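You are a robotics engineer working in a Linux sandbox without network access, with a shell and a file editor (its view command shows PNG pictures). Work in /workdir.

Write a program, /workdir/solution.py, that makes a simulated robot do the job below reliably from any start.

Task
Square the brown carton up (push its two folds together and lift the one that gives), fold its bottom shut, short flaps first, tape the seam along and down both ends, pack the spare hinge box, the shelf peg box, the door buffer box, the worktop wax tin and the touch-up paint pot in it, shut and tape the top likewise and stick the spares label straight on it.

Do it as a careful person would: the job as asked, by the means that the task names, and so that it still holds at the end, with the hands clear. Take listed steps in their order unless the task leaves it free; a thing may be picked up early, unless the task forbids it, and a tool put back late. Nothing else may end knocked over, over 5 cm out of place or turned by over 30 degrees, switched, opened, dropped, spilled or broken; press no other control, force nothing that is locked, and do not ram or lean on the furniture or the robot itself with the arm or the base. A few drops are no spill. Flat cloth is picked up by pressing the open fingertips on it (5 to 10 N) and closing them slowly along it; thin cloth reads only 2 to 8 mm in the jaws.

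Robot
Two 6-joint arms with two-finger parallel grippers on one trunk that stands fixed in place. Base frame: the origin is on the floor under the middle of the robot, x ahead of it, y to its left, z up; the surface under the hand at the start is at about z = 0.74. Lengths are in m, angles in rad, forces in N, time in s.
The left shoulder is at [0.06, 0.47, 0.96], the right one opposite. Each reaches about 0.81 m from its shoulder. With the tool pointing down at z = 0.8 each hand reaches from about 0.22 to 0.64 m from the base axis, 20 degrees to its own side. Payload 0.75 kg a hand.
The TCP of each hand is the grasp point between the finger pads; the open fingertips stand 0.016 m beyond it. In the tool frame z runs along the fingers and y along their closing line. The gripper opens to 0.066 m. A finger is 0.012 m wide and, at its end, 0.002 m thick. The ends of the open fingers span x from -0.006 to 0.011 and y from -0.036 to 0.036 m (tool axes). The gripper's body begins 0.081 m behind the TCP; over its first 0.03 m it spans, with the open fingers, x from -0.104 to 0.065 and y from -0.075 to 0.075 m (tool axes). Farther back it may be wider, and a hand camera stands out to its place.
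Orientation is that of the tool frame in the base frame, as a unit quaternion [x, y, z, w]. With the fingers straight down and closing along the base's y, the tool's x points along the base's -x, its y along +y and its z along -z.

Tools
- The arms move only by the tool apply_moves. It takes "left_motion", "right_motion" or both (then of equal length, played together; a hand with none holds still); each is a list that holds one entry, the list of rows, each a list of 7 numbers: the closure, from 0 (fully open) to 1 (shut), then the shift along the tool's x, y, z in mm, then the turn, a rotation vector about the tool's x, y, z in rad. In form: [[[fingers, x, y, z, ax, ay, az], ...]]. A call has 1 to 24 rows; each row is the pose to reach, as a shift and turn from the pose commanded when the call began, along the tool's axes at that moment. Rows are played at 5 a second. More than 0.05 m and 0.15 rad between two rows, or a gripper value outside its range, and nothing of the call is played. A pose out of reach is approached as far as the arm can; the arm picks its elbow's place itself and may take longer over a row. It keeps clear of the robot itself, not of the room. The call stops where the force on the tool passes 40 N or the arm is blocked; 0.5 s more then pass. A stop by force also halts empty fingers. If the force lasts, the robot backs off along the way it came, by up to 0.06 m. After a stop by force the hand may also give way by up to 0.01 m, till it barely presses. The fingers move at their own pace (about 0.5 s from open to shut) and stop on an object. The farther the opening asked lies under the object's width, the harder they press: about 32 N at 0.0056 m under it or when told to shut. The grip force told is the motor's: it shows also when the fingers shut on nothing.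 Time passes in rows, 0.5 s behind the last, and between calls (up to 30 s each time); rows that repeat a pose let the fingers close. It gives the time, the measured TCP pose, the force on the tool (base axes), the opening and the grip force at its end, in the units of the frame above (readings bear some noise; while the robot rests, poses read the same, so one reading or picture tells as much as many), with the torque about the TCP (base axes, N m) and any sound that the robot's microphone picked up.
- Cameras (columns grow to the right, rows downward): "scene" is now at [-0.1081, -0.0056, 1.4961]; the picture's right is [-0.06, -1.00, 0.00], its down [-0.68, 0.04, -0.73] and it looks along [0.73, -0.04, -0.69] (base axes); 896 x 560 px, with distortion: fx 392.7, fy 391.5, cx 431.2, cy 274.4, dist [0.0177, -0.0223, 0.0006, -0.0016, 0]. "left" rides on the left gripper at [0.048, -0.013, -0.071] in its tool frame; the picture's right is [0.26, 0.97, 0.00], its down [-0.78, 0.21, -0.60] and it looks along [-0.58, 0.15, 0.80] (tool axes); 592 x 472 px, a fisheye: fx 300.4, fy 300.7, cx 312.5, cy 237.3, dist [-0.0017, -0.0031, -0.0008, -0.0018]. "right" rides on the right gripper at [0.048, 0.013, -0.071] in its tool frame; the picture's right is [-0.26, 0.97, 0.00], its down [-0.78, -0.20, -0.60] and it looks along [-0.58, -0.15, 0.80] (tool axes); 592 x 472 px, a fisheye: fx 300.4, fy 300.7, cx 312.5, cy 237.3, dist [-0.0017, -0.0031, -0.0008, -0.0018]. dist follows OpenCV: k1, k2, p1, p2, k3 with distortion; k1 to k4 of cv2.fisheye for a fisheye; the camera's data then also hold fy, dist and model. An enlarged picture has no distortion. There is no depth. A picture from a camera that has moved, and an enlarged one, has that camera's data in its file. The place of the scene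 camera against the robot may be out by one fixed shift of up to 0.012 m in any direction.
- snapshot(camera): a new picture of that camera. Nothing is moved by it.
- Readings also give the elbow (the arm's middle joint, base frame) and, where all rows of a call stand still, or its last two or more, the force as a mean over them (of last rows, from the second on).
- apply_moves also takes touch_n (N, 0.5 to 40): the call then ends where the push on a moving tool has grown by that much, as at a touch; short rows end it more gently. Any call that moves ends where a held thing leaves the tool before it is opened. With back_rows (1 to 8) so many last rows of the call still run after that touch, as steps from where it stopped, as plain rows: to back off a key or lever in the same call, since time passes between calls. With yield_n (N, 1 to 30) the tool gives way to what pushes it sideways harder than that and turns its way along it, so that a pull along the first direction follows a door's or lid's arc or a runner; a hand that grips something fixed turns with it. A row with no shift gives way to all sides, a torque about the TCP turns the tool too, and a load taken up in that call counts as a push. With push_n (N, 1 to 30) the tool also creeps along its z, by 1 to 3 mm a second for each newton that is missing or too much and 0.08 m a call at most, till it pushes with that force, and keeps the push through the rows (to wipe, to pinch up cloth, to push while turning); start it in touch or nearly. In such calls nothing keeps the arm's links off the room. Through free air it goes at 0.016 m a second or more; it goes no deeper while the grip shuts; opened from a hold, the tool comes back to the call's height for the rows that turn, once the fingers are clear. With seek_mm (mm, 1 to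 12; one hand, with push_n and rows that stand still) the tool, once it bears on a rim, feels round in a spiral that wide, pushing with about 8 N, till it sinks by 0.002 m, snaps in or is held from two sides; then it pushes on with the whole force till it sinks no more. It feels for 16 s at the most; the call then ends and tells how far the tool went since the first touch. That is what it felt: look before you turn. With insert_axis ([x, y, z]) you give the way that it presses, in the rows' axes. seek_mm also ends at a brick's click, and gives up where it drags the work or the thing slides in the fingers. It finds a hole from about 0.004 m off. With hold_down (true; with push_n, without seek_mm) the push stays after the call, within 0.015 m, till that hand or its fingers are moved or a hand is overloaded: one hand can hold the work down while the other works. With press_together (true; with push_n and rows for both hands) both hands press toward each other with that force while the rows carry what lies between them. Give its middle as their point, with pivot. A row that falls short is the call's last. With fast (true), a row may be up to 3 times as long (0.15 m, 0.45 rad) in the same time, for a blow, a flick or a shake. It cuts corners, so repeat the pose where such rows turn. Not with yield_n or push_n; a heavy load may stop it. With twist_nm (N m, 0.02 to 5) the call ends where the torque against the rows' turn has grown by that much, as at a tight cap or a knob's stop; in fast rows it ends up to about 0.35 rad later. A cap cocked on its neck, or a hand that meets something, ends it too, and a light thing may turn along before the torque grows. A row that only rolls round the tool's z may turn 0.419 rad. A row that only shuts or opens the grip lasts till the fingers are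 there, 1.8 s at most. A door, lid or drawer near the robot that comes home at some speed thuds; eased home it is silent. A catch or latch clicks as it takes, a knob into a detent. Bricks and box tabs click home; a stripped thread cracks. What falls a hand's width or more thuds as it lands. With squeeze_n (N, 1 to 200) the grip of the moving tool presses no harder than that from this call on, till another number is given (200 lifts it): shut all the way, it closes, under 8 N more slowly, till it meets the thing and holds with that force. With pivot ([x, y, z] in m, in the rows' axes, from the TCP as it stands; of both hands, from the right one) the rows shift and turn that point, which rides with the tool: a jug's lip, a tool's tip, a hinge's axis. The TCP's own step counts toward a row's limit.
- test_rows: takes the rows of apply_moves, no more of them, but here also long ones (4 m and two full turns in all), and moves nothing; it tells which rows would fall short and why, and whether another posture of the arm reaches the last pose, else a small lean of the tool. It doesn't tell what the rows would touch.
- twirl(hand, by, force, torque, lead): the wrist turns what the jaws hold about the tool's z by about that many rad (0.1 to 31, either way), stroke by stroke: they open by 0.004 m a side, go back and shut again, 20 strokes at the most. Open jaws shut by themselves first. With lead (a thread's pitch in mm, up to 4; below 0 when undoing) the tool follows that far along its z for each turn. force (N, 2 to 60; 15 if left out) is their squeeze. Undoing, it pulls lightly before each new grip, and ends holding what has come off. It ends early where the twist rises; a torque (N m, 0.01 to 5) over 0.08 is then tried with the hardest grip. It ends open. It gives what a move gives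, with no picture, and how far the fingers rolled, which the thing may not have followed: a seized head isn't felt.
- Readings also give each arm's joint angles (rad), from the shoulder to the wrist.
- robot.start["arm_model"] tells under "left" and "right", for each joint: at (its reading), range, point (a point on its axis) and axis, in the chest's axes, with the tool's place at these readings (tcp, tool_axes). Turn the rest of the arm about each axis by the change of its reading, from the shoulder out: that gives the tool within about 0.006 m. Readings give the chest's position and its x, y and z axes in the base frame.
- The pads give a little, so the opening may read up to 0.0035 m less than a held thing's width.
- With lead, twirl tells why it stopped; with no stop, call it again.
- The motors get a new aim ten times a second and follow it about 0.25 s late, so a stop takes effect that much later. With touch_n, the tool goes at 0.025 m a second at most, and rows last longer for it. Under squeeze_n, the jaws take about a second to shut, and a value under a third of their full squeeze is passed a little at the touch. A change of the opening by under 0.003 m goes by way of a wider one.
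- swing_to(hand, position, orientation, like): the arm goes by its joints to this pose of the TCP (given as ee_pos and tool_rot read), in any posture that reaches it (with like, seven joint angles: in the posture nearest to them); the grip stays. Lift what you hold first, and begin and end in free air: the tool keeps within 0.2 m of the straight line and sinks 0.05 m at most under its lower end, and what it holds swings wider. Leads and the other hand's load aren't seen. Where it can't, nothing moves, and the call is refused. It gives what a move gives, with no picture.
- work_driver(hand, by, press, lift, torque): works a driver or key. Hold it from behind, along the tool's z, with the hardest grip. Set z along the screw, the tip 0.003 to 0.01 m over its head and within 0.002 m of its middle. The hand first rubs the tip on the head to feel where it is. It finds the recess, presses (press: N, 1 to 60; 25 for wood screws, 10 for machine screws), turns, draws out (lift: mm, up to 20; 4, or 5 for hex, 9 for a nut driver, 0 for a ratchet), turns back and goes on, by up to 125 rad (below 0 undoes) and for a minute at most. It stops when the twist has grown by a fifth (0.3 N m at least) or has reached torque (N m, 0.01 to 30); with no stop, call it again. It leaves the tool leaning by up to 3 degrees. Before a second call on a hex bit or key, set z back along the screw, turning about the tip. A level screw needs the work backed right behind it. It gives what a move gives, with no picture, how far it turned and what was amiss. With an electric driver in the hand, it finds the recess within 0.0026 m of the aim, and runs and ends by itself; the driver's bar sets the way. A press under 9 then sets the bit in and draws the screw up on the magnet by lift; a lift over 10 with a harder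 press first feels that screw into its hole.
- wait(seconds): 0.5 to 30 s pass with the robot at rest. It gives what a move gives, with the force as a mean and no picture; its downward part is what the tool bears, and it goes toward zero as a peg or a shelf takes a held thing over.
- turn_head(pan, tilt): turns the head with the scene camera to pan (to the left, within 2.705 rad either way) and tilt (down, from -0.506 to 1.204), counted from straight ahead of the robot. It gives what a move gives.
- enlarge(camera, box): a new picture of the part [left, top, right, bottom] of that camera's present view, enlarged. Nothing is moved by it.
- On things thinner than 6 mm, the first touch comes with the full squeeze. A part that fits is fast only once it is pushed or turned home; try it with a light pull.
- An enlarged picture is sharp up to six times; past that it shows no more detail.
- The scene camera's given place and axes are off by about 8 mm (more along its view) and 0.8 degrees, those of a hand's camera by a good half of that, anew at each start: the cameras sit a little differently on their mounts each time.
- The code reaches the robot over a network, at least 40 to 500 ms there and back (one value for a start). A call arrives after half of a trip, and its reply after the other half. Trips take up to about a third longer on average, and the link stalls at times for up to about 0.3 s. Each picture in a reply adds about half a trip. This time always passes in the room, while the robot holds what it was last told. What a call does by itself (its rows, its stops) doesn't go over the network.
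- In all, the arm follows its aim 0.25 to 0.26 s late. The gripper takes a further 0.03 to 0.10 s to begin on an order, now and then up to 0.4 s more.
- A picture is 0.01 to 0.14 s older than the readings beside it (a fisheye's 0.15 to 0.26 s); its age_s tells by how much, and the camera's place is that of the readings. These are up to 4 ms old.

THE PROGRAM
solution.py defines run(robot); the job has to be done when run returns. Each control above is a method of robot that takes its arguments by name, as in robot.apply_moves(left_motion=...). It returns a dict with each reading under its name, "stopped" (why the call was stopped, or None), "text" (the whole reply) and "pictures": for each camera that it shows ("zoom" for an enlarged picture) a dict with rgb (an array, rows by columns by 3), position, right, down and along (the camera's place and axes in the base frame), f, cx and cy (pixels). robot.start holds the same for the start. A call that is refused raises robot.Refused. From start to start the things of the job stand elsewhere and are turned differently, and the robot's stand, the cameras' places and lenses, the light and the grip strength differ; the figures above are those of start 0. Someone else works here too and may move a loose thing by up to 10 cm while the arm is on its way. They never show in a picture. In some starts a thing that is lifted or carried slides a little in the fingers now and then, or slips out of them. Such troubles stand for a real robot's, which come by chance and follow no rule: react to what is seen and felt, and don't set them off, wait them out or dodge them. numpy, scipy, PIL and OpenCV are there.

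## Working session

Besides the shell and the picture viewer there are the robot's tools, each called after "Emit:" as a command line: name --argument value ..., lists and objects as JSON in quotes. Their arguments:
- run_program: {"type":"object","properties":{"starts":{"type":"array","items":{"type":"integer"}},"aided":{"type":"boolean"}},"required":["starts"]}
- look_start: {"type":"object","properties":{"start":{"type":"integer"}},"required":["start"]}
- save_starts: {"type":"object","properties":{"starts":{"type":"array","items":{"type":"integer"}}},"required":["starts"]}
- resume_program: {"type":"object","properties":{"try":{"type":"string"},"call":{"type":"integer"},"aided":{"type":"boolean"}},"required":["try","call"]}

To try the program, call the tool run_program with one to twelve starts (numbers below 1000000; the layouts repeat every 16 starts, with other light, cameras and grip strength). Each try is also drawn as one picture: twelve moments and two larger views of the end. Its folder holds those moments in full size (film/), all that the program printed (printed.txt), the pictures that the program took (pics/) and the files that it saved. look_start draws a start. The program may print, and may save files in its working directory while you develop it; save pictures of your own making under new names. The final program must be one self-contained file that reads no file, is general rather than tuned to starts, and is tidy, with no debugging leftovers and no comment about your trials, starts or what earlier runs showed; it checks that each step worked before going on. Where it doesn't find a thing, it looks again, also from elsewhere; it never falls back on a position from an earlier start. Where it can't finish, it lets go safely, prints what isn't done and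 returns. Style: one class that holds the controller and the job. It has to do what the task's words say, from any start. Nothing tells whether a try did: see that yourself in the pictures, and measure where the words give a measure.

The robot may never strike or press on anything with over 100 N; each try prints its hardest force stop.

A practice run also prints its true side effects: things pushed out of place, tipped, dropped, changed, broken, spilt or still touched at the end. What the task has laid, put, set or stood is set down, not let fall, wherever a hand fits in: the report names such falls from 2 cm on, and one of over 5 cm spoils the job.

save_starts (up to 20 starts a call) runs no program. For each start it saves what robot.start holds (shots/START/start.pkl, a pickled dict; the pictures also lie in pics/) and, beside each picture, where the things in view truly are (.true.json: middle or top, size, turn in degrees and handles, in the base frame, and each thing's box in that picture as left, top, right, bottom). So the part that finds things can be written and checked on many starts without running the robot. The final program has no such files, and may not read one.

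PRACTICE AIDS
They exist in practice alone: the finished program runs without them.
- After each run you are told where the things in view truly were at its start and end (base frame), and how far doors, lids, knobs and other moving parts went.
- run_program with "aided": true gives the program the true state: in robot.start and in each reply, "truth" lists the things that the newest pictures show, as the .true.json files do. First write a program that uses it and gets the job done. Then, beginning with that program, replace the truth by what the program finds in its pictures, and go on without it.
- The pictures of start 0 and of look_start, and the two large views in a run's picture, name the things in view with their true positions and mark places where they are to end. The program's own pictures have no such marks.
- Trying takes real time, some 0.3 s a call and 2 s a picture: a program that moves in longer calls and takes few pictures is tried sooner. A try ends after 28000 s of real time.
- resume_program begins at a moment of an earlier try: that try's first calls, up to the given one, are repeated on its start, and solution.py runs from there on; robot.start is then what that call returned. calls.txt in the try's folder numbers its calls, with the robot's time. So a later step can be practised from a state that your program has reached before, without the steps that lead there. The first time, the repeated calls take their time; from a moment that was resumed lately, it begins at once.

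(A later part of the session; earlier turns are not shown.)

Emit:
resume_program --try "075_start13" --call 231 --aided true

```text
start 13: the program ran to its end; ended at 488 s after 21 calls; force stops 0; side effects: spares carton left is still touched; spares carton right is still touched; picture: runs/077_start13/film.png
truly, at the start (base frame, m): brown carton middle [0.487, -0.142, 0.742], turned -112.0 degrees; spare hinge box middle [0.392, 0.192, 0.757], turned 100.0 degrees; brown carton inside top [0.445, -0.126, 0.828], turned -112.0 degrees; shelf peg box middle [0.338, 0.027, 0.753], turned -52.0 degrees; door buffer box middle [0.494, 0.179, 0.755], turned -62.0 degrees; worktop wax tin middle [0.37, 0.286, 0.753], turned -118.0 degrees; touch-up paint pot middle [0.48, 0.069, 0.765], turned -167.0 degrees; spares label middle [0.609, 0.121, 0.815], turned -94.0 degrees; brown carton left bottom flap middle [0.416, -0.076, 0.749], turned to 0.0 degrees (shut 90.0, open 0.0); brown carton front bottom flap middle [0.399, -0.107, 0.742], turned to 0.0 degrees (shut 90.0, open 0.0); brown carton back bottom flap middle [0.337, -0.265, 0.752], turned to 0.0 degrees (shut 90.0, open 0.0); brown carton left wall middle [0.499, -0.109, 0.749], turned to 2.0 degrees (shut 90.0, open 0.0); label feeder middle [0.635, 0.119, 0.777], turned -94.0 degrees; brown carton back wall middle [0.424, -0.3, 0.752], turned to 178.0 degrees (shut 90.0, open 0.0); brown carton left top flap middle [0.583, -0.143, 0.749], turned to 0.0 degrees (shut 90.0, open 0.0); brown carton front top flap middle [0.574, -0.177, 0.742], turned to 0.0 degrees (shut 90.0, open 0.0)
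truly, at the end (base frame, m): brown carton middle [0.475, -0.121, 0.75], turned -91.0 degrees; spare hinge box middle [0.392, 0.192, 0.757], turned 100.0 degrees; brown carton inside top [0.43, -0.114, 0.837], turned -91.0 degrees; shelf peg box middle [0.46, 0.38, 0.753], turned -134.0 degrees; door buffer box middle [0.494, 0.179, 0.755], turned -62.0 degrees; worktop wax tin middle [0.37, 0.286, 0.753], turned -118.0 degrees; touch-up paint pot middle [0.561, 0.278, 0.765], turned -169.0 degrees; spares label middle [0.609, 0.121, 0.815], turned -94.0 degrees; brown carton left wall middle [0.475, -0.085, 0.755], turned to 2.0 degrees (shut 90.0, open 0.0); brown carton right wall middle [0.472, -0.325, 0.768], turned to 2.0 degrees (shut 90.0, open 0.0); brown carton left bottom flap middle [0.385, -0.084, 0.755], turned to 0.0 degrees (shut 90.0, open 0.0); brown carton right bottom flap middle [0.382, -0.324, 0.768], turned to 0.1 degrees (shut 90.0, open 0.0); brown carton back wall middle [0.473, -0.289, 0.773], turned to 178.0 degrees (shut 90.0, open 0.0); brown carton front bottom flap middle [0.381, -0.119, 0.751], turned to 0.1 degrees (shut 90.0, open 0.0); brown carton back bottom flap middle [0.379, -0.288, 0.773], turned to 0.0 degrees (shut 90.0, open 0.0); brown carton right top flap middle [0.562, -0.326, 0.768], turned to 0.0 degrees (shut 90.0, open 0.0)
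truly, parts that move: brown carton left bottom flap turns from 90 (shut) to 0 (open) degrees: 0 at the start, 0 to 0 on the way, 0 at the end; brown carton front bottom flap turns from 90 (shut) to 0 (open) degrees: 0 at the start, 0 to 0.1 on the way, 0.1 at the end; brown carton back bottom flap turns from 90 (shut) to 0 (open) degrees: 0 at the start, 0 to 0 on the way, 0 at the end; brown carton left wall turns from 90 (shut) to 0 (open) degrees: 2 at the start, 2 to 2 on the way, 2 at the end; brown carton back wall turns from 90 (shut) to 0 (open) degrees: 178 at the start, 178 to 178 on the way, 178 at the end; brown carton left top flap turns from 90 (shut) to 0 (open) degrees: 0 at the start, 0 to 0 on the way, 0 at the end; brown carton front top flap turns from 90 (shut) to 0 (open) degrees: 0 at the start, 0 to 0.1 on the way, 0.1 at the end; brown carton right wall turns from 90 (shut) to 0 (open) degrees: 2 at the start, 2 to 2 on the way, 2 at the end
in wall 2.0 [0.474, -0.123, 0.742] 0 L [6. 4. 1.] [-4.  8. 12.] R [-1. -2. -0.] [ 2. -0. -1.]
(8, 0) wall 2.0 [0.476, -0.12, 0.742] 0 L [3. 2. 1.] [-0.  4.  3.] R [-2.  2. -1.] [ 2. -4. -1.]
(14, 0) wall 2.0 [0.475, -0.121, 0.742] 0 L [4. 1. 1.] [-2.  7.  4.] R [-3.  1. -0.] [ 2. -5. -2.]
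(14, 0.008) wall 2.0 [0.475, -0.121, 0.744] 1 L [ 3. -1.  2.] [-1.  8.  2.] R [-5.  0. -1.] [ 2. -5. -2.]
(19, 0.008) wall 2.0 [0.475, -0.121, 0.744] 1 L [ 3. -0.  2.] [-2. 10.  2.] R [-6.  0. -1.] [ 2. -8. -2.]
(24, 0.008) wall 2.0 [0.474, -0.121, 0.744] 1 L [ 5. -4.  6.] [-1.  8.  3.] R [-9.  1. -0.] [ 1. -7. -2.]
(24, 0.016) wall 2.0 [0.474, -0.121, 0.746] 2 L [ 5. -5.  6.] [-1.  8.  3.] R [-7.  1. -0.] [ 2. -8. -2.]
(20, 0.03) wall 2.0 [0.475, -0.121, 0.75] 4 L [ 5. -6.  7.] [-1.  7.  3.] R [-7. -0. -1.] [ 1. -6. -2.]
```

```bash
cd /workdir; ls; ls src dev; wc -l src/*.py; cat solution.py
```

```text
dev
pics
runs
shots
solution.py
src
start0
tmp
dev:
__pycache__
base.py
box.py
build.py
cal0.py
col.py
ctl.py
dev.py
dry.py
gun.py
job.py
kin.py
lag.py
lag2.py
layouts.py
lint.py
mock.py
mont.py
ov.py
p
rect.py
rep.py
scan1.py
scan2.py
scan3.py
scan4.py
steps.py
tips.py
tips2.py
vis.py

src:
00_head.py
10_geom.py
20_vision.py
30_motion.py
40_eyes.py
50_goods.py
60_carton.py
70_flaps.py
75_tape.py
80_pack.py
90_job.py
   76 src/00_head.py
  210 src/10_geom.py
  284 src/20_vision.py
  233 src/30_motion.py
  191 src/40_eyes.py
  119 src/50_goods.py
  282 src/60_carton.py
  215 src/70_flaps.py
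   98 src/75_tape.py
  100 src/80_pack.py
   33 src/90_job.py
 1841 total
import sys; sys.path.insert(0,'/workdir/dev')
from dev import *
def run(robot):
    s=Dev(robot,('075_start13',231)); V=[0.45,-0.2,0.78]; m,a,b=s.frame(); L=s.aim['left']
    s.grip(1,'right')
    def R(x,z): return resting(tip(m+x*a-0.03*b,dipped(-a,58),a),TABLE+z,0)
    P=s.choose('right',[[shift(T,0.04*Z),T] for T in (R(0.305,0.002),R(0.305,0.002)@flat([0,0,0],np.pi))],1,('carton',))
    s.travel('right',P); s.go('right',P[1],step=0.006); T=shift(P[1],-0.017*a); s.go('right',T,step=0.004)
    def sh(t):
        s.view(V,0.28,True); c=s.truth['brown carton']; print(t,'wall',s.wall(),c['centre'],c['tilt'],'L',(s.lag('left')*1000).round(),np.round(s.now['left_ft_force']),'R',(s.lag('right')*1000).round(),np.round(s.now['right_ft_force']))
    sh('in')
    for F,z in ((8,0),(14,0),(14,0.008),(19,0.008),(24,0.008),(24,0.016),(20,0.03)):
        s.move({'left':L,'right':shift(T,z*Z-0.1*z*a)},push={'left':F*a-6*Z,'right':-F*a},step=0.004); sh((F,z))
```

```bash
cd /workdir; cat src/00_head.py src/10_geom.py
```

```text
"""Squares, shuts, tapes, packs and labels a folding carton with two arms."""
import re
from contextlib import suppress
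from itertools import product
from types import SimpleNamespace

import cv2
import numpy as np
from scipy import ndimage
from scipy.optimize import least_squares
from scipy.spatial.transform import Rotation

X, Y, Z = np.eye(3)
HANDS = ("left", "right")
rad = np.radians

# The arms: shoulders, links, joint ranges, and how far each joint trails its aim.
SHOULDER = {"left": np.array([0.06, 0.47, 0.96]), "right": np.array([0.06, -0.47, 0.96])}
UPPER, CRANK, FORE, HAND = np.hypot(0.3, 0.06), np.arctan2(0.06, 0.3), 0.3, 0.2
Q_MIN = np.array([-3.054, -1.815, 0.035, -3.054, -1.832, -3.054])
Q_MAX = np.array([3.054, 1.221, 3.106, 3.054, 2.199, 3.054])
FRICTION = np.array([0.005, 0.0098, 0.0088, 0.0036, 0.0032, 0.006])
GIVE = np.array([0.003, 0.003, 0.0065, 0.011, 0.012, 0.04])
FLANGE = np.array([[0.0, 0, 1], [0, 1, 0], [-1, 0, 0]])
TIP, JAW, TABLE = 0.016, 0.066, 0.74
FINGER = np.array([(x, y, 0.0155) for x in (-0.0012, 0.0084) for y in (0.0003, 0.0012)]
                  + [(x, y, -0.012) for x in (-0.0114, 0.0137) for y in (0.0028, 0.0135)])
WORK, WORK_YAW = np.array([0.41, -0.145, TABLE]), rad(47)
PARKS = {"left": [0.3, 0.5, 1.08], "right": [0.26, -0.66, 1.1]}

# The carton: half its inner length and width, and the hinges of its short and long flaps from its middle.
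LENGTH, WIDTH, HINGE, FLAP, BOARD = 0.12, 0.085, (0.047, 0.0505), 0.085, 0.0037
INVERTED, UPRIGHT = TABLE + HINGE[1] + FLAP, TABLE + HINGE[1] + BOARD
FLAPS = ("far flap", "left flap", "near flap", "right flap")
FAR, LEFT, NEAR, RIGHT = range(4)

# Colours, by log(red / green), log(blue / green) and log(green), each less that of the table.
COLOURS = {
    "blue": lambda u, v, w: (u < -0.45) & (v > 0.55),
    "bluish": lambda u, v, w: (u < -0.4) & (v > 0.4),
    "yellow": lambda u, v, w: (u < 0.13) & (v < -0.45),
    "red": lambda u, v, w: (u > 0.55) & (v > -0.12),
    "orange": lambda u, v, w: (u > 0.3) & (v < -0.4 * u) & (v > -1.75 * u),
    "green": lambda u, v, w: (u < -0.2) & (v < -0.65 * u) & (v < 0.25),
    "tape": lambda u, v, w: (v < -0.28) & (u > -0.2 * v) & (v < -1.6 * u),
    "white": lambda u, v, w: (w > 0.1) & (v > 0.15) & (u > -0.33) & (u < 0),
    "dark": lambda u, v, w: (w < -0.5) & (v > 0.13) & (u < -0.03) & (u > -0.42),
}
COMPASS = np.array([np.cos(rad(np.arange(0, 360, 7.5))), np.sin(rad(np.arange(0, 360, 7.5)))])

# The goods: colour, size and whether they are round; then each one's place and turn on the carton's floor.
GOODS = {
    "spare hinge box": ("blue", np.array([0.078, 0.050, 0.034]), False),
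    "shelf peg box": ("yellow", np.array([0.058, 0.040, 0.026]), False),
    "door buffer box": ("red", np.array([0.070, 0.036, 0.030]), False),
    "worktop wax tin": ("orange", np.array([0.052, 0.052, 0.027]), True),
    "touch-up paint pot": ("green", np.array([0.042, 0.042, 0.050]), True),
}
BERTHS = dict(zip(GOODS, (((0, -0.025, 0), 90), ((0, -0.025, 0.034), 90), ((0.076, 0, 0), 0), ((-0.078, 0, 0), 0),
                          ((0, 0.047, 0), 90))))
# The tape gun, x from handle to roller and z along the roll's axis: its parts, and balls that enclose it.
HANDLE, ROLL, ROLLER = np.array([-0.088, -0.017, 0]), np.array([0.035, 0.0095, 0.001]), np.array([0.142, -0.0505, 0])
GUN_PARTS = {"tape gun": (ROLL, (0.052, 0.052, 0.028)), "gun's handle": (HANDLE, (0.064, 0.012, 0.016)),
             "gun's head": ((0.11, -0.035, 0), (0.045, 0.03, 0.028))}
GUN_GRIP = np.array([-0.078, -0.017, -0.004])
GUN_BALLS = np.array([[0.02, 0, -0.004, 0.03], [0.036, 0.01, 0, 0.058], [0.142, -0.051, 0.012, 0.017],
                      [0.142, -0.051, -0.012, 0.017], [0.1, -0.03, 0, 0.03], [-0.14, -0.017, 0, 0.02]])
# The roller's way in mm from the middle of the carton's top, the gun's pitch, and its push ahead and upward in N.
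TAPE_ON = [(175, 50, 53, 0, 0), (150, 30, 53, 0, 0), (147, -22, 62, 0, 0), (134, -22, 65, -6, 0), (134, 5, 58, -5, 0),
           (133, 20, 56, -3, 0), (118, 28, 56, 0, 0), (108, 14, 56, 0, -3), (80, 12, 60, 0, -7), (35, 12, 64, 0, -7)]
TAPE_OFF = [(-40, 12, 54, 0, -7), (-110, 12, 45, 0, -7), (-122, 12, 30, 0, -5), (-138, 2, 28, 0, 0), (-132, -18, 26, 5, 0),
            (-117, -12, 26, 5, 0), (-117, -60, 26, 5, 0), (-124, -60, 40, 5, 0), (-130, -60, 49, 5, 0),
            (-165, -55, 49, 0, 0), (-170, 60, 50, 0, 0)]
LABEL = np.array([0.114, 0.076, 0])
LEVEL_DOUBT = np.array([0.05, 0.05, 0, 0, 0, 1])


class Trouble(Exception):
    """A step did not work."""


class NoRoom(Trouble):
    """No way was found to do a step; nothing has moved."""


class Slip(Trouble):
    """What a hand held has left it."""


# ---- poses (4 x 4 matrices) ----

def unit(v):
    return np.asarray(v, float) / np.linalg.norm(v)


def heading(yaw):
    return np.array([np.cos(yaw), np.sin(yaw), 0.0])


def wrap(angle, period=2 * np.pi):
    return (angle + period / 2) % period - period / 2


def pose(place, axes=np.eye(3)):
    T = np.eye(4)
    T[:3, :3], T[:3, 3] = axes, place
    return T


def flat(place, yaw):
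    return pose(place, Rotation.from_rotvec(yaw * Z).as_matrix())


def yaw_of(T):
    return np.arctan2(T[1, 0], T[0, 0])


def tool(place, fingers, closing):
    """The tool with its TCP at place, from the way the fingers point and close."""
    z = unit(fingers)
    y = unit(closing - z * (closing @ z))
    return pose(place, np.column_stack([np.cross(y, z), y, z]))


def tip(place, fingers, closing, side=0.0):
    """Likewise with the fingertips at place, or the one that stands side off the middle."""
    return along(tool(place, fingers, closing), [0, side, -TIP])


def dipped(level, dip):
    """A level direction, dipped by so many degrees."""
    return np.cos(rad(dip)) * level - np.sin(rad(dip)) * Z


def shift(T, by):
    return pose(T[:3, 3] + by, T[:3, :3])


def along(T, by):
    return shift(T, T[:3, :3] @ np.asarray(by, float))


def turned(T, axis, angle, about):
    R = Rotation.from_rotvec(axis * angle).as_matrix()
    return pose(about + R @ (T[:3, 3] - about), R @ T[:3, :3])


def nudge(change, about=np.zeros(3)):
    """The motion by a shift and a turn about a point, six numbers in all."""
    R = Rotation.from_rotvec(change[3:]).as_matrix()
    return pose(about + change[:3] - R @ about, R)


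def put(T, points):
    return np.asarray(points, float) @ T[:3, :3].T + T[:3, 3]


def inverse(T):
    return np.linalg.inv(T)


def turn_between(A, B):
    return Rotation.from_matrix(B[:3, :3] @ A[:3, :3].T).as_rotvec()


def between(A, B, t):
    R = Rotation.from_rotvec(turn_between(A, B) * t).as_matrix()
    return pose(A[:3, 3] * (1 - t) + B[:3, 3] * t, R @ A[:3, :3])


def steps(A, B, step, turn):
    far = np.linalg.norm(A[:3, 3] - B[:3, 3]) / step
    return max(1, int(np.ceil(max(far, np.linalg.norm(turn_between(A, B)) / turn) - 1e-6)))


def box_distance(T, half, points):
    out = np.abs((points - T[:3, 3]) @ T[:3, :3]) - half
    return np.linalg.norm(np.maximum(out, 0), axis=-1) + np.minimum(out.max(axis=-1), 0)


# ---- arm kinematics ----

def links(hand, q):
    """Elbow, wrist, forearm axes and tool axes for one or many sets of joint angles."""
    q = np.asarray(q)
    upper = Rotation.from_euler("ZY", q[..., :2]).as_matrix()
    fore = Rotation.from_euler("ZY", np.stack([q[..., 0], q[..., 1] + q[..., 2] - np.pi / 2], -1)).as_matrix()
    elbow = SHOULDER[hand] + upper @ [0.06, 0, 0.3]
    axes = fore @ Rotation.from_euler("XYX", q[..., 3:]).as_matrix() @ FLANGE
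    return elbow, elbow + FORE * fore[..., 0], fore, axes


def forward(hand, q):
    _, wrist, _, axes = links(hand, q)
    return pose(wrist + HAND * axes[:, 2], axes)


def postures(hand, T):
    """The two sets of joint angles that give a tool pose; none if it is too far."""
    w = T[:3, 3] - HAND * T[:3, 2] - SHOULDER[hand]
    d = np.linalg.norm(w)
    if not 0.05 < d < UPPER + FORE - 1e-4:
        return []
    q0 = np.arctan2(w[1], w[0])
    q1 = np.arccos(w[2] / d) - np.arccos((UPPER ** 2 + d * d - FORE ** 2) / (2 * UPPER * d)) - CRANK
    q2 = np.pi - np.arccos((UPPER ** 2 + FORE ** 2 - d * d) / (2 * UPPER * FORE)) + CRANK
    c0, s0, c, s = np.cos(q0), np.sin(q0), np.sin(q1 + q2), -np.cos(q1 + q2)
    M = np.array([[c0 * c, s0 * c, -s], [-s0, c0, 0], [c0 * s, s0 * s, c]]) @ T[:3, :3] @ FLANGE.T
    bend = np.arccos(np.clip(M[0, 0], -1, 1))
    return [np.array([q0, q1, q2, np.arctan2(k * M[1, 0], -k * M[2, 0]), k * bend,
                      np.arctan2(k * M[0, 1], k * M[0, 2])]) for k in (1, -1)]


def nearest_posture(hand, T, q):
    return min(postures(hand, T), key=lambda p: np.abs(p - q).sum(), default=None)


def leeway(q):
    """How far a posture is from the joints' ends and from the stretched arm, in rad."""
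    return min((q - Q_MIN).min(), (Q_MAX - q).min(), q[2] - CRANK - 0.2)


def follow(hand, path, q):
    """The postures along a path of poses, from q on, and their least leeway."""
    track, least = [q], leeway(q)
    for A, B in zip(path, path[1:]):
        n = steps(A, B, 0.04, 0.15)
        for i in range(1, n + 1):
            q = nearest_posture(hand, between(A, B, i / n) if i < n else B, track[-1])
            if q is None:
                return -9.0, np.array(track)
            least = min(least, leeway(q), 0.9 - np.abs(q - track[-1]).max())
            track.append(q)
    return least, np.array(track)


def best_track(hand, path):
    tracks = [follow(hand, path, q) for q in postures(hand, path[0])]
    return max(tracks, key=lambda t: t[0], default=(-9.0, None))


def levers(hand, q, point):
    """Rows that turn a force at point into the torque on each joint."""
    elbow, wrist, fore, axes = links(hand, q)
    pitch = fore[:, 1] * np.cos(q[3]) + fore[:, 2] * np.sin(q[3])
    pivots = np.array([SHOULDER[hand], SHOULDER[hand], elbow, wrist, wrist, wrist])
    return np.cross([Z, fore[:, 1], fore[:, 1], fore[:, 0], pitch, axes[:, 2]], point - pivots)


def sag(hand, q):
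    """How far the arm's own weight bends each joint."""
    elbow, wrist, _, axes = links(hand, q)
    out = heading(q[0])
    e, w = (elbow - SHOULDER[hand]) @ out, (wrist - SHOULDER[hand]) @ out
    p = w + HAND * axes[:, 2] @ out
    lift = levers(hand, q, wrist + HAND * axes[:, 2])[:, 2]
    return np.array([0, 0.0195 * w + 0.022 * e + 0.0136 * p, 0.021 * (w - e) + 0.008 * (p - e),
                     -0.044 * lift[3], -0.025 * lift[4], 0])


def hand_balls(closure):
    """The gripper as balls (x, y, z, radius) in the tool frame."""
    g = JAW / 2 * (1 - closure)
    pairs = [(0.002, g + 0.002, 0.009, 0.007), (0.002, g + 0.007, -0.012, 0.012), (0, g + 0.012, -0.035, 0.018),
             (0, g + 0.014, -0.062, 0.024), (0, 0.047, -0.108, 0.031)]
    middle = [(0, 0, -0.11, 0.036), (0.05, 0, -0.08, 0.017), (-0.05, 0, -0.125, 0.022), (-0.083, 0, -0.108, 0.03),
              (0, 0, -0.155, 0.036), (0, 0, -HAND, 0.042)]
    return np.array([(x, k * y, z, r) for x, y, z, r in pairs for k in (1, -1)] + middle)


def finger_ends(T, gap=JAW):
    return put(T, np.vstack([(FINGER[:4] + gap / 2 * Y) * [1, side, 1] for side in (1, -1)]))


def resting(T, z, gap=JAW):
    """A tool pose raised or lowered till its fingertips reach down to z."""
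    return shift(T, (z - finger_ends(T, gap)[:, 2].min()) * Z)


def arm_balls(hand, q, balls):
    """Middles and radii of the arm's balls for many postures, given those that ride with the tool."""
    elbow, wrist, _, axes = links(hand, q)
    riding = wrist[:, None] + (balls[:, :3] + HAND * Z) @ axes.transpose(0, 2, 1)
    fore = elbow[:, None] + np.array([0, 0.2, 0.4, 0.6, 0.8])[:, None] * (wrist - elbow)[:, None]
    return np.concatenate([riding, fore], axis=1), np.r_[balls[:, 3], 0.055, 0.045, 0.04, 0.04, 0.04]
```

```bash
cd /workdir; cat src/60_carton.py
```

```text
    # ---- seeing the carton ----

    def frame(self):
        """The carton's middle on the table, and the level directions along and across it."""
        x, y, yaw, _ = self.carton.row
        return np.array([x, y, TABLE]), heading(yaw), heading(yaw + np.pi / 2)

    def faces(self):
        return carton_faces(self.carton.upper, self.carton.lower)

    def solid(self):
        return carton_points(self.faces(), [self.carton.row], self.carton.height)[0]

    def note_carton(self):
        """Enter the carton's body and its upper flaps among the things to keep clear of."""
        solid, level = self.solid(), flat([0, 0, 0], self.carton.row[2])
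        body = put(inverse(level), (solid if self.carton.height is None else solid[np.r_[:8, 16:24]]).reshape(-1, 3))
        self.things["carton"] = (along(level, (body.min(axis=0) + body.max(axis=0)) / 2), np.ptp(body, axis=0) / 2)
        for name, face in zip(FLAPS, solid[8:16:2]):
            self.things.pop(name, None)
            if self.carton.height is not None:
                run, rise = face[1] - face[0], face[3] - face[0]
                self.things[name] = (tool(face.mean(axis=0), run, rise), np.array([0.002, FLAP / 2, np.linalg.norm(run) / 2]))

    def see_carton(self, shifted=0.012, turned_by=4, sheared=0, bent=(0, 0, 0, 0), least=0.2):
        """Fit the carton and its upper flaps anew, within so much of where they are thought to be; gives the view."""
        points = self.solid().reshape(-1, 3)
        middle = (points.min(axis=0) + points.max(axis=0)) / 2
        view = self.look(middle, 0.25 + shifted)
        spread = [shifted, shifted, rad(turned_by), rad(sheared) + 1e-4]
        row, fit = fit_carton(view, self.faces(), self.carton.row, self.carton.height, spread)
        if any(bent):
            for k in np.flatnonzero(bent):
                self.carton.upper[k] = fit_flap(view, self.carton, row, k, bent[k])
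            row, fit = fit_carton(view, self.faces(), row, self.carton.height, np.minimum(spread, [0.008, 0.008, 0.05, 0.07]))
        if fit < least:
            raise Trouble("the carton is not as it should be")
        self.carton.row = row
        self.note_carton()
        return view

    def find_carton(self):
        """Look widely for the carton; while it is open, it may lie or stand."""
        if self.carton is None:
            self.carton = SimpleNamespace(row=np.array([0.42, -0.2, rad(-85), rad(2)]), height=None, upper=np.zeros(4), lower=np.zeros(4))
            self.see_carton(0.15, 40)
        else:
            self.see_carton(0.11, 25)
        self.see_carton(0.006, 2)

    # ---- moving the carton ----

    def together(self, paths, closure, push):
        """The hands meet the carton at the second poses of their paths, take it along and leave it for the last."""
        if not paths:
            raise Trouble("the carton is out of reach")
        for hand, path in paths.items():
            self.closure[hand] = float(closure)
            self.travel(hand, path)
        self.see_carton(0.006, 2)
        push = {hand: np.broadcast_to(push[hand], (len(path) - 2, 3)) for hand, path in paths.items()}
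        self.move({hand: path[1] for hand, path in paths.items()}, step=0.005)
        self.move({hand: path[1:-1] for hand, path in paths.items()}, step=0.012, turn=0.06, push=push)
        self.move({hand: path[-2:] for hand, path in paths.items()}, step=0.01)

    def pinch(self, frames, spins, closure, turns, dips):
        """Press the long walls between the hands, and take the point between them through frames, spinning it."""
        paths, push = {}, {}
        for hand, side in zip(HANDS, (1, -1)):
            choices, wall = [], side * (WIDTH + BOARD) * Y
            for turn, dip, roll in product(turns, dips, (1, -1)):
                way = heading(side * rad(turn - 90))
                T = tip(wall, way, roll * np.cross(Z, way))
                path = [F @ turned(turned(T, np.cross(Z, way), rad(dip) * np.cos(spin) ** 3, wall), Y, spin, wall)
                        for F, spin in zip(frames, spins)]
                choices.append([shift(path[0], side * 0.03 * frames[0][:3, 1])] + path + [shift(path[-1], side * 0.03 * frames[-1][:3, 1])])
            paths[hand] = self.choose(hand, choices, closure, ("carton", *FLAPS, *HANDS), near=0.012)
            push[hand] = [-side * 7 * F[:3, 1] for F in frames]
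        self.together(paths, closure, push)

    def slide(self, place, yaw, within=0.012):
        """Slide the standing carton to a place."""
        for _ in range(4):
            z = max(self.carton.height - 0.025, UPRIGHT + 0.005)
            here, goal = flat([*self.carton.row[:2], z], self.carton.row[2]), flat([*place[:2], z], yaw)
            if steps(here, goal, within, 6 * within) == 1:
                return
            self.pinch([between(here, goal, t) for t in np.linspace(0, 1, 5)], np.zeros(5), 1, (0, 25, 45), (25, 35, 45))
            self.carton.row[:3] = *place[:2], yaw
            self.note_carton()
            self.park()
            self.see_carton(0.035, 12, 4)
        raise Trouble("the carton does not follow the hands")

    def turn_over(self):
        """Lift the carton between the hands, turn it end over end and stand it on its taped bottom."""
        middle, yaw = self.frame()[0], self.carton.row[2]
        heights = [INVERTED - 0.028, *[0.935] * 9, UPRIGHT + 0.04, UPRIGHT + 0.027]
        frames, spins = [flat([*middle[:2], z], yaw) for z in heights], np.r_[0, np.linspace(0, np.pi, 9), np.pi, np.pi]
        try:
            self.pinch(frames, spins, 0, (0,), (18, 26))
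        except NoRoom:
            self.pinch(frames, -spins, 0, (0,), (18, 26))
        self.carton.height, self.carton.row[3] = UPRIGHT, np.pi - self.carton.row[3]
        self.carton.upper, self.carton.lower = self.carton.lower, self.carton.upper
        self.note_carton()
        self.park()
        self.see_carton(0.04, 10, 3, (10, 10, 10, 10))

    # ---- squaring it up ----

    def stopping_paths(self, middle, yaw):
        """For a lying carton there, the choices for the hand that stops its left fold."""
        a, b = heading(yaw), heading(yaw + np.pi / 2)
        stops = []
        for dip, turn, roll in product((52, 62), (20, 0, 40, 55), (1, -1)):
            way = heading(yaw + rad(turn))
            T = resting(tip(middle - 0.14 * a - 0.035 * b, dipped(way, dip), roll * np.cross(Z, way)), TABLE, 0)
            stops.append([shift(T, 0.04 * Z), T, shift(T, 0.016 * a)])
        return stops

    def lifting_paths(self, middle, yaw):
        """The choices for the hand that gets a finger under the right fold and lifts it."""
        a, b = heading(yaw), heading(yaw + np.pi / 2)
        lifts = []
        for dip, turn, across, roll in product((33, 40), (0, -20, 20, -35), (-0.04, -0.075, 0.0), (1, -1)):
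            T = resting(tip(middle + 0.305 * a + across * b, dipped(-heading(yaw + rad(turn)), dip), roll * Z, roll * 0.034), TABLE)
            arc = [shift(T, 0.155 * ((np.cos(t) - 1) * a + np.sin(t) * Z) - 0.035 * a) for t in rad(np.arange(0, 51, 10))]
            lifts.append([shift(T, 0.05 * Z), T] + arc)
        return lifts

    def pressing_paths(self, middle, yaw, angle):
        """The choices for the hand that pushes the right fold toward the left one."""
        a, b = heading(yaw), heading(yaw + np.pi / 2)
        folds = [middle + LENGTH * a + (2 * WIDTH + 0.003) * (np.cos(t) * a + np.sin(t) * Z) for t in np.linspace(angle, rad(84), 7)]
        arcs = [[tip(fold - 0.02 * b - 0.012 * Z, dipped(-a, dip), roll * a) for fold in folds] for dip, roll in product((66, 74), (1, -1))]
        return [[shift(arc[0], 0.02 * a + 0.04 * Z), shift(arc[0], 0.02 * a)] + arc for arc in arcs]

    def raising_paths(self, middle, yaw, angle):
        """The choices for taking the lying tube by a flap and standing it on end at the place of work."""
        a, b = heading(yaw), heading(yaw + np.pi / 2)
        wall = np.array([np.cos(angle), 0, np.sin(angle)])
        lying = pose(middle + BOARD * Z, np.column_stack([a, b, Z]))
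        f, n = heading(WORK_YAW), heading(WORK_YAW + np.pi / 2)
        standing = pose(WORK + WIDTH * n + (INVERTED - TABLE) * Z, np.column_stack([-f, -Z, -n]))
        lying, standing = along(lying, WIDTH * wall), along(standing, WIDTH * wall)
        paths = []
        for swing, slant, roll in product((0, -0.4, 0.4), rad([42, 48, 54, 60, 36, 30]), (-1, 1)):
            way = [lying, shift(lying, 0.03 * Z)]
            for t, z in zip(np.linspace(0, 1, 7)[1:], (0.9, 0.92, 0.925, 0.925, 0.92, 0.895)):
                T = between(lying, standing, t)
                way.append(shift(turned(T, Z, swing * np.sin(np.pi * t), T[:3, 3]), (z - T[2, 3]) * Z))
            grip = tool([LENGTH + BOARD / 2, -0.108, 0], np.cos(slant) * Y - np.sin(slant) * wall, roll * np.cross(Y, wall))
            path = [T @ grip for T in way + [standing]]
            paths.append([shift(path[0], -0.05 * b + 0.03 * lying[:3, :3] @ wall)] + path + [along(path[-1], [0, 0, -0.05])])
        return paths

    def rate_site(self, middle, yaw):
        """How well the flat carton could be squared up there."""
        sheet = put(flat(middle, yaw), np.mgrid[-0.12:0.291:0.041, -0.135:0.136:0.045, 0.01:1].reshape(3, -1).T)
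        if min(box_distance(*box, sheet).min() for name, box in self.things.items() if name != "carton") < 0.008:
            return -1.0
        if sheet[:, 0].min() < self.edge:
            return -1.0
        worst = 1.0
        for hand, closure, paths in (("left", 1, self.stopping_paths(middle, yaw)), ("right", 0, self.lifting_paths(middle, yaw)),
                                     ("right", 1, self.pressing_paths(middle, yaw, rad(20))),
                                     ("right", 0.4, self.raising_paths(middle, yaw, rad(54)))):
            best = -1.0
            for path in paths:
                best = max(best, self.rate(hand, path, closure, ("carton", *HANDS), 0.012))
                if best >= worst:
                    break
            worst = min(worst, best)
            if worst < 0.3:
                break
        return worst

    def lay_ready(self):
        """Slide the flat carton to where both hands can work on it."""
        self.find_carton()
        sites = [(np.array([x, y, TABLE]), rad(yaw)) for x, y, yaw
                  in product((0.47, 0.45, 0.49, 0.43, 0.51, 0.415, 0.4), (-0.13, -0.11, -0.155, -0.09, -0.18), (-90, -80, -100))]
        best, most = None, 0.3
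        for site in sites:
            score = self.rate_site(*site)
            if score > most:
                best, most = site, score + 0.02
            if most > 0.85:
                break
        if best is None:
            raise Trouble("there is no room to open the carton")
        for _ in range(4):
            here, goal = flat(self.frame()[0], self.carton.row[2]), flat(*best)
            if steps(here, goal, 0.008, rad(3)) == 1:
                return
            paths = {}
            for hand, x, side in (("left", -0.07, 1), ("right", 0.21, -1)):
                touches = [resting(tip([x, 0, 0], dipped(heading(way), dip), roll * heading(way + np.pi / 2)), 0.008, 0)
                           for dip, way, roll in product((75, 60, 45, 35), rad([60 - 35 * side, 90 - 35 * side]), (1, -1))]
                with suppress(Trouble):
                    paths[hand] = self.choose(hand, [[shift(here @ T, 0.04 * Z), here @ T, goal @ T, shift(goal @ T, 0.04 * Z)]
                                                     for T in touches], 1, ("carton", *HANDS), near=0.012)
            self.together(paths, 1, {hand: -7 * Z for hand in paths})
            self.carton.row[:3] = *best[0][:2], best[1]
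            self.note_carton()
            self.park()
            self.see_carton(*((0.03, 8) if len(paths) == 2 else (0.12, 45)))
            self.see_carton(0.006, 2)

    def push_folds(self):
        """Stop the left fold, lift the right one, and push it on till the tube is nearly square."""
        middle, a, _ = self.frame()
        stop = self.choose("left", self.stopping_paths(middle, self.carton.row[2]), 1, ("carton", "right"), near=0.012)
        self.closure["left"] = 1.0
        self.travel("left", stop)
        self.see_carton(0.006, 2, 3)
        self.touch_table("left", stop[1])
        self.go("left", stop[1:], step=0.004, push=[-3 * Z, -3 * Z])
        self.go("left", stop[2], push=2 * a - 7 * Z)
        if self.carton.row[3] < rad(12):
            self.lift_fold()
        path = self.choose("right", self.pressing_paths(self.frame()[0], *self.carton.row[2:]), 1, ("carton",), near=0.012)
        self.closure["right"] = 1.0
        self.travel("right", path)
        self.go("right", path[1:3], step=0.006)
        self.go("right", path[3:], step=0.008, push=-3 * a)
        self.call("wait", seconds=4)
        self.go("right", [path[-2], shift(path[-3], 0.02 * a), shift(path[-3], 0.05 * a + 0.04 * Z)], step=0.01)
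        self.go("left", stop[1::-1], step=0.008)
        self.carton.row[3] = rad(52)
        self.note_carton()
        self.park()
        self.see_carton(0.03, 10, 28)
        self.see_carton(0.006, 2, 3)
        if self.carton.row[3] < rad(48):
            raise Trouble("the carton has not opened far enough")

    def lift_fold(self):
        middle, a, _ = self.frame()
        path = self.choose("right", self.lifting_paths(middle, self.carton.row[2]), 0, ("carton",), near=0.012)
        self.closure["right"] = 0.0
        self.travel("right", path)
        self.touch_table("right", path[1])
        path = [shift(T, (self.at("right")[2, 3] + 0.0005 - path[1][2, 3]) * Z) for T in path]
        self.go("right", path[1:3], step=0.004)
        self.go("right", path[3:], step=0.01)
        self.call("wait", seconds=4)
        self.go("right", path[-2:3:-1], step=0.012)
        self.by("right", 0.05 * a, step=0.008)
        self.carton.row[3] = rad(20)
        self.note_carton()
        self.park("right")
        self.see_carton(0.025, 8, 19)
        self.see_carton(0.006, 2, 3)
        if self.carton.row[3] < rad(7):
            raise Trouble("the carton has stayed flat")

    def stand_up(self):
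        """Take the tube by a flap and stand it on its top."""
        angle = self.carton.row[3]
        path = self.choose("right", self.raising_paths(self.frame()[0], *self.carton.row[2:]), 0.4, ("carton",))
        self.closure["right"] = 0.3
        self.travel("right", path)
        self.see_carton(0.006, 2, 3)
        self.go("right", path[1], step=0.012)
        self.grip(1, "right")
        if self.gap("right") < 0.0008:
            raise Trouble("the flap is not in the jaws")
        self.go("right", path[2:-2], step=0.02, turn=0.07)
        self.go("right", path[-2], step=0.005)
        wanted = WORK + WIDTH * (heading(WORK_YAW + np.pi / 2) - heading(WORK_YAW + angle))
        self.carton.row, self.carton.height = np.array([*wanted[:2], WORK_YAW, angle]), INVERTED
        self.see_carton(0.04, 12, 6)
        self.go("right", flat(wanted, WORK_YAW) @ inverse(flat(self.frame()[0], self.carton.row[2])) @ path[-2], step=0.006, turn=0.03)
        self.carton.row[:3] = *wanted[:2], WORK_YAW
        self.grip(0.3, "right")
        self.go("right", along(self.aim["right"], [0, 0, -0.05]), step=0.012)
        self.note_carton()
        self.park("right")
        self.see_carton(0.03, 10, 8)
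```

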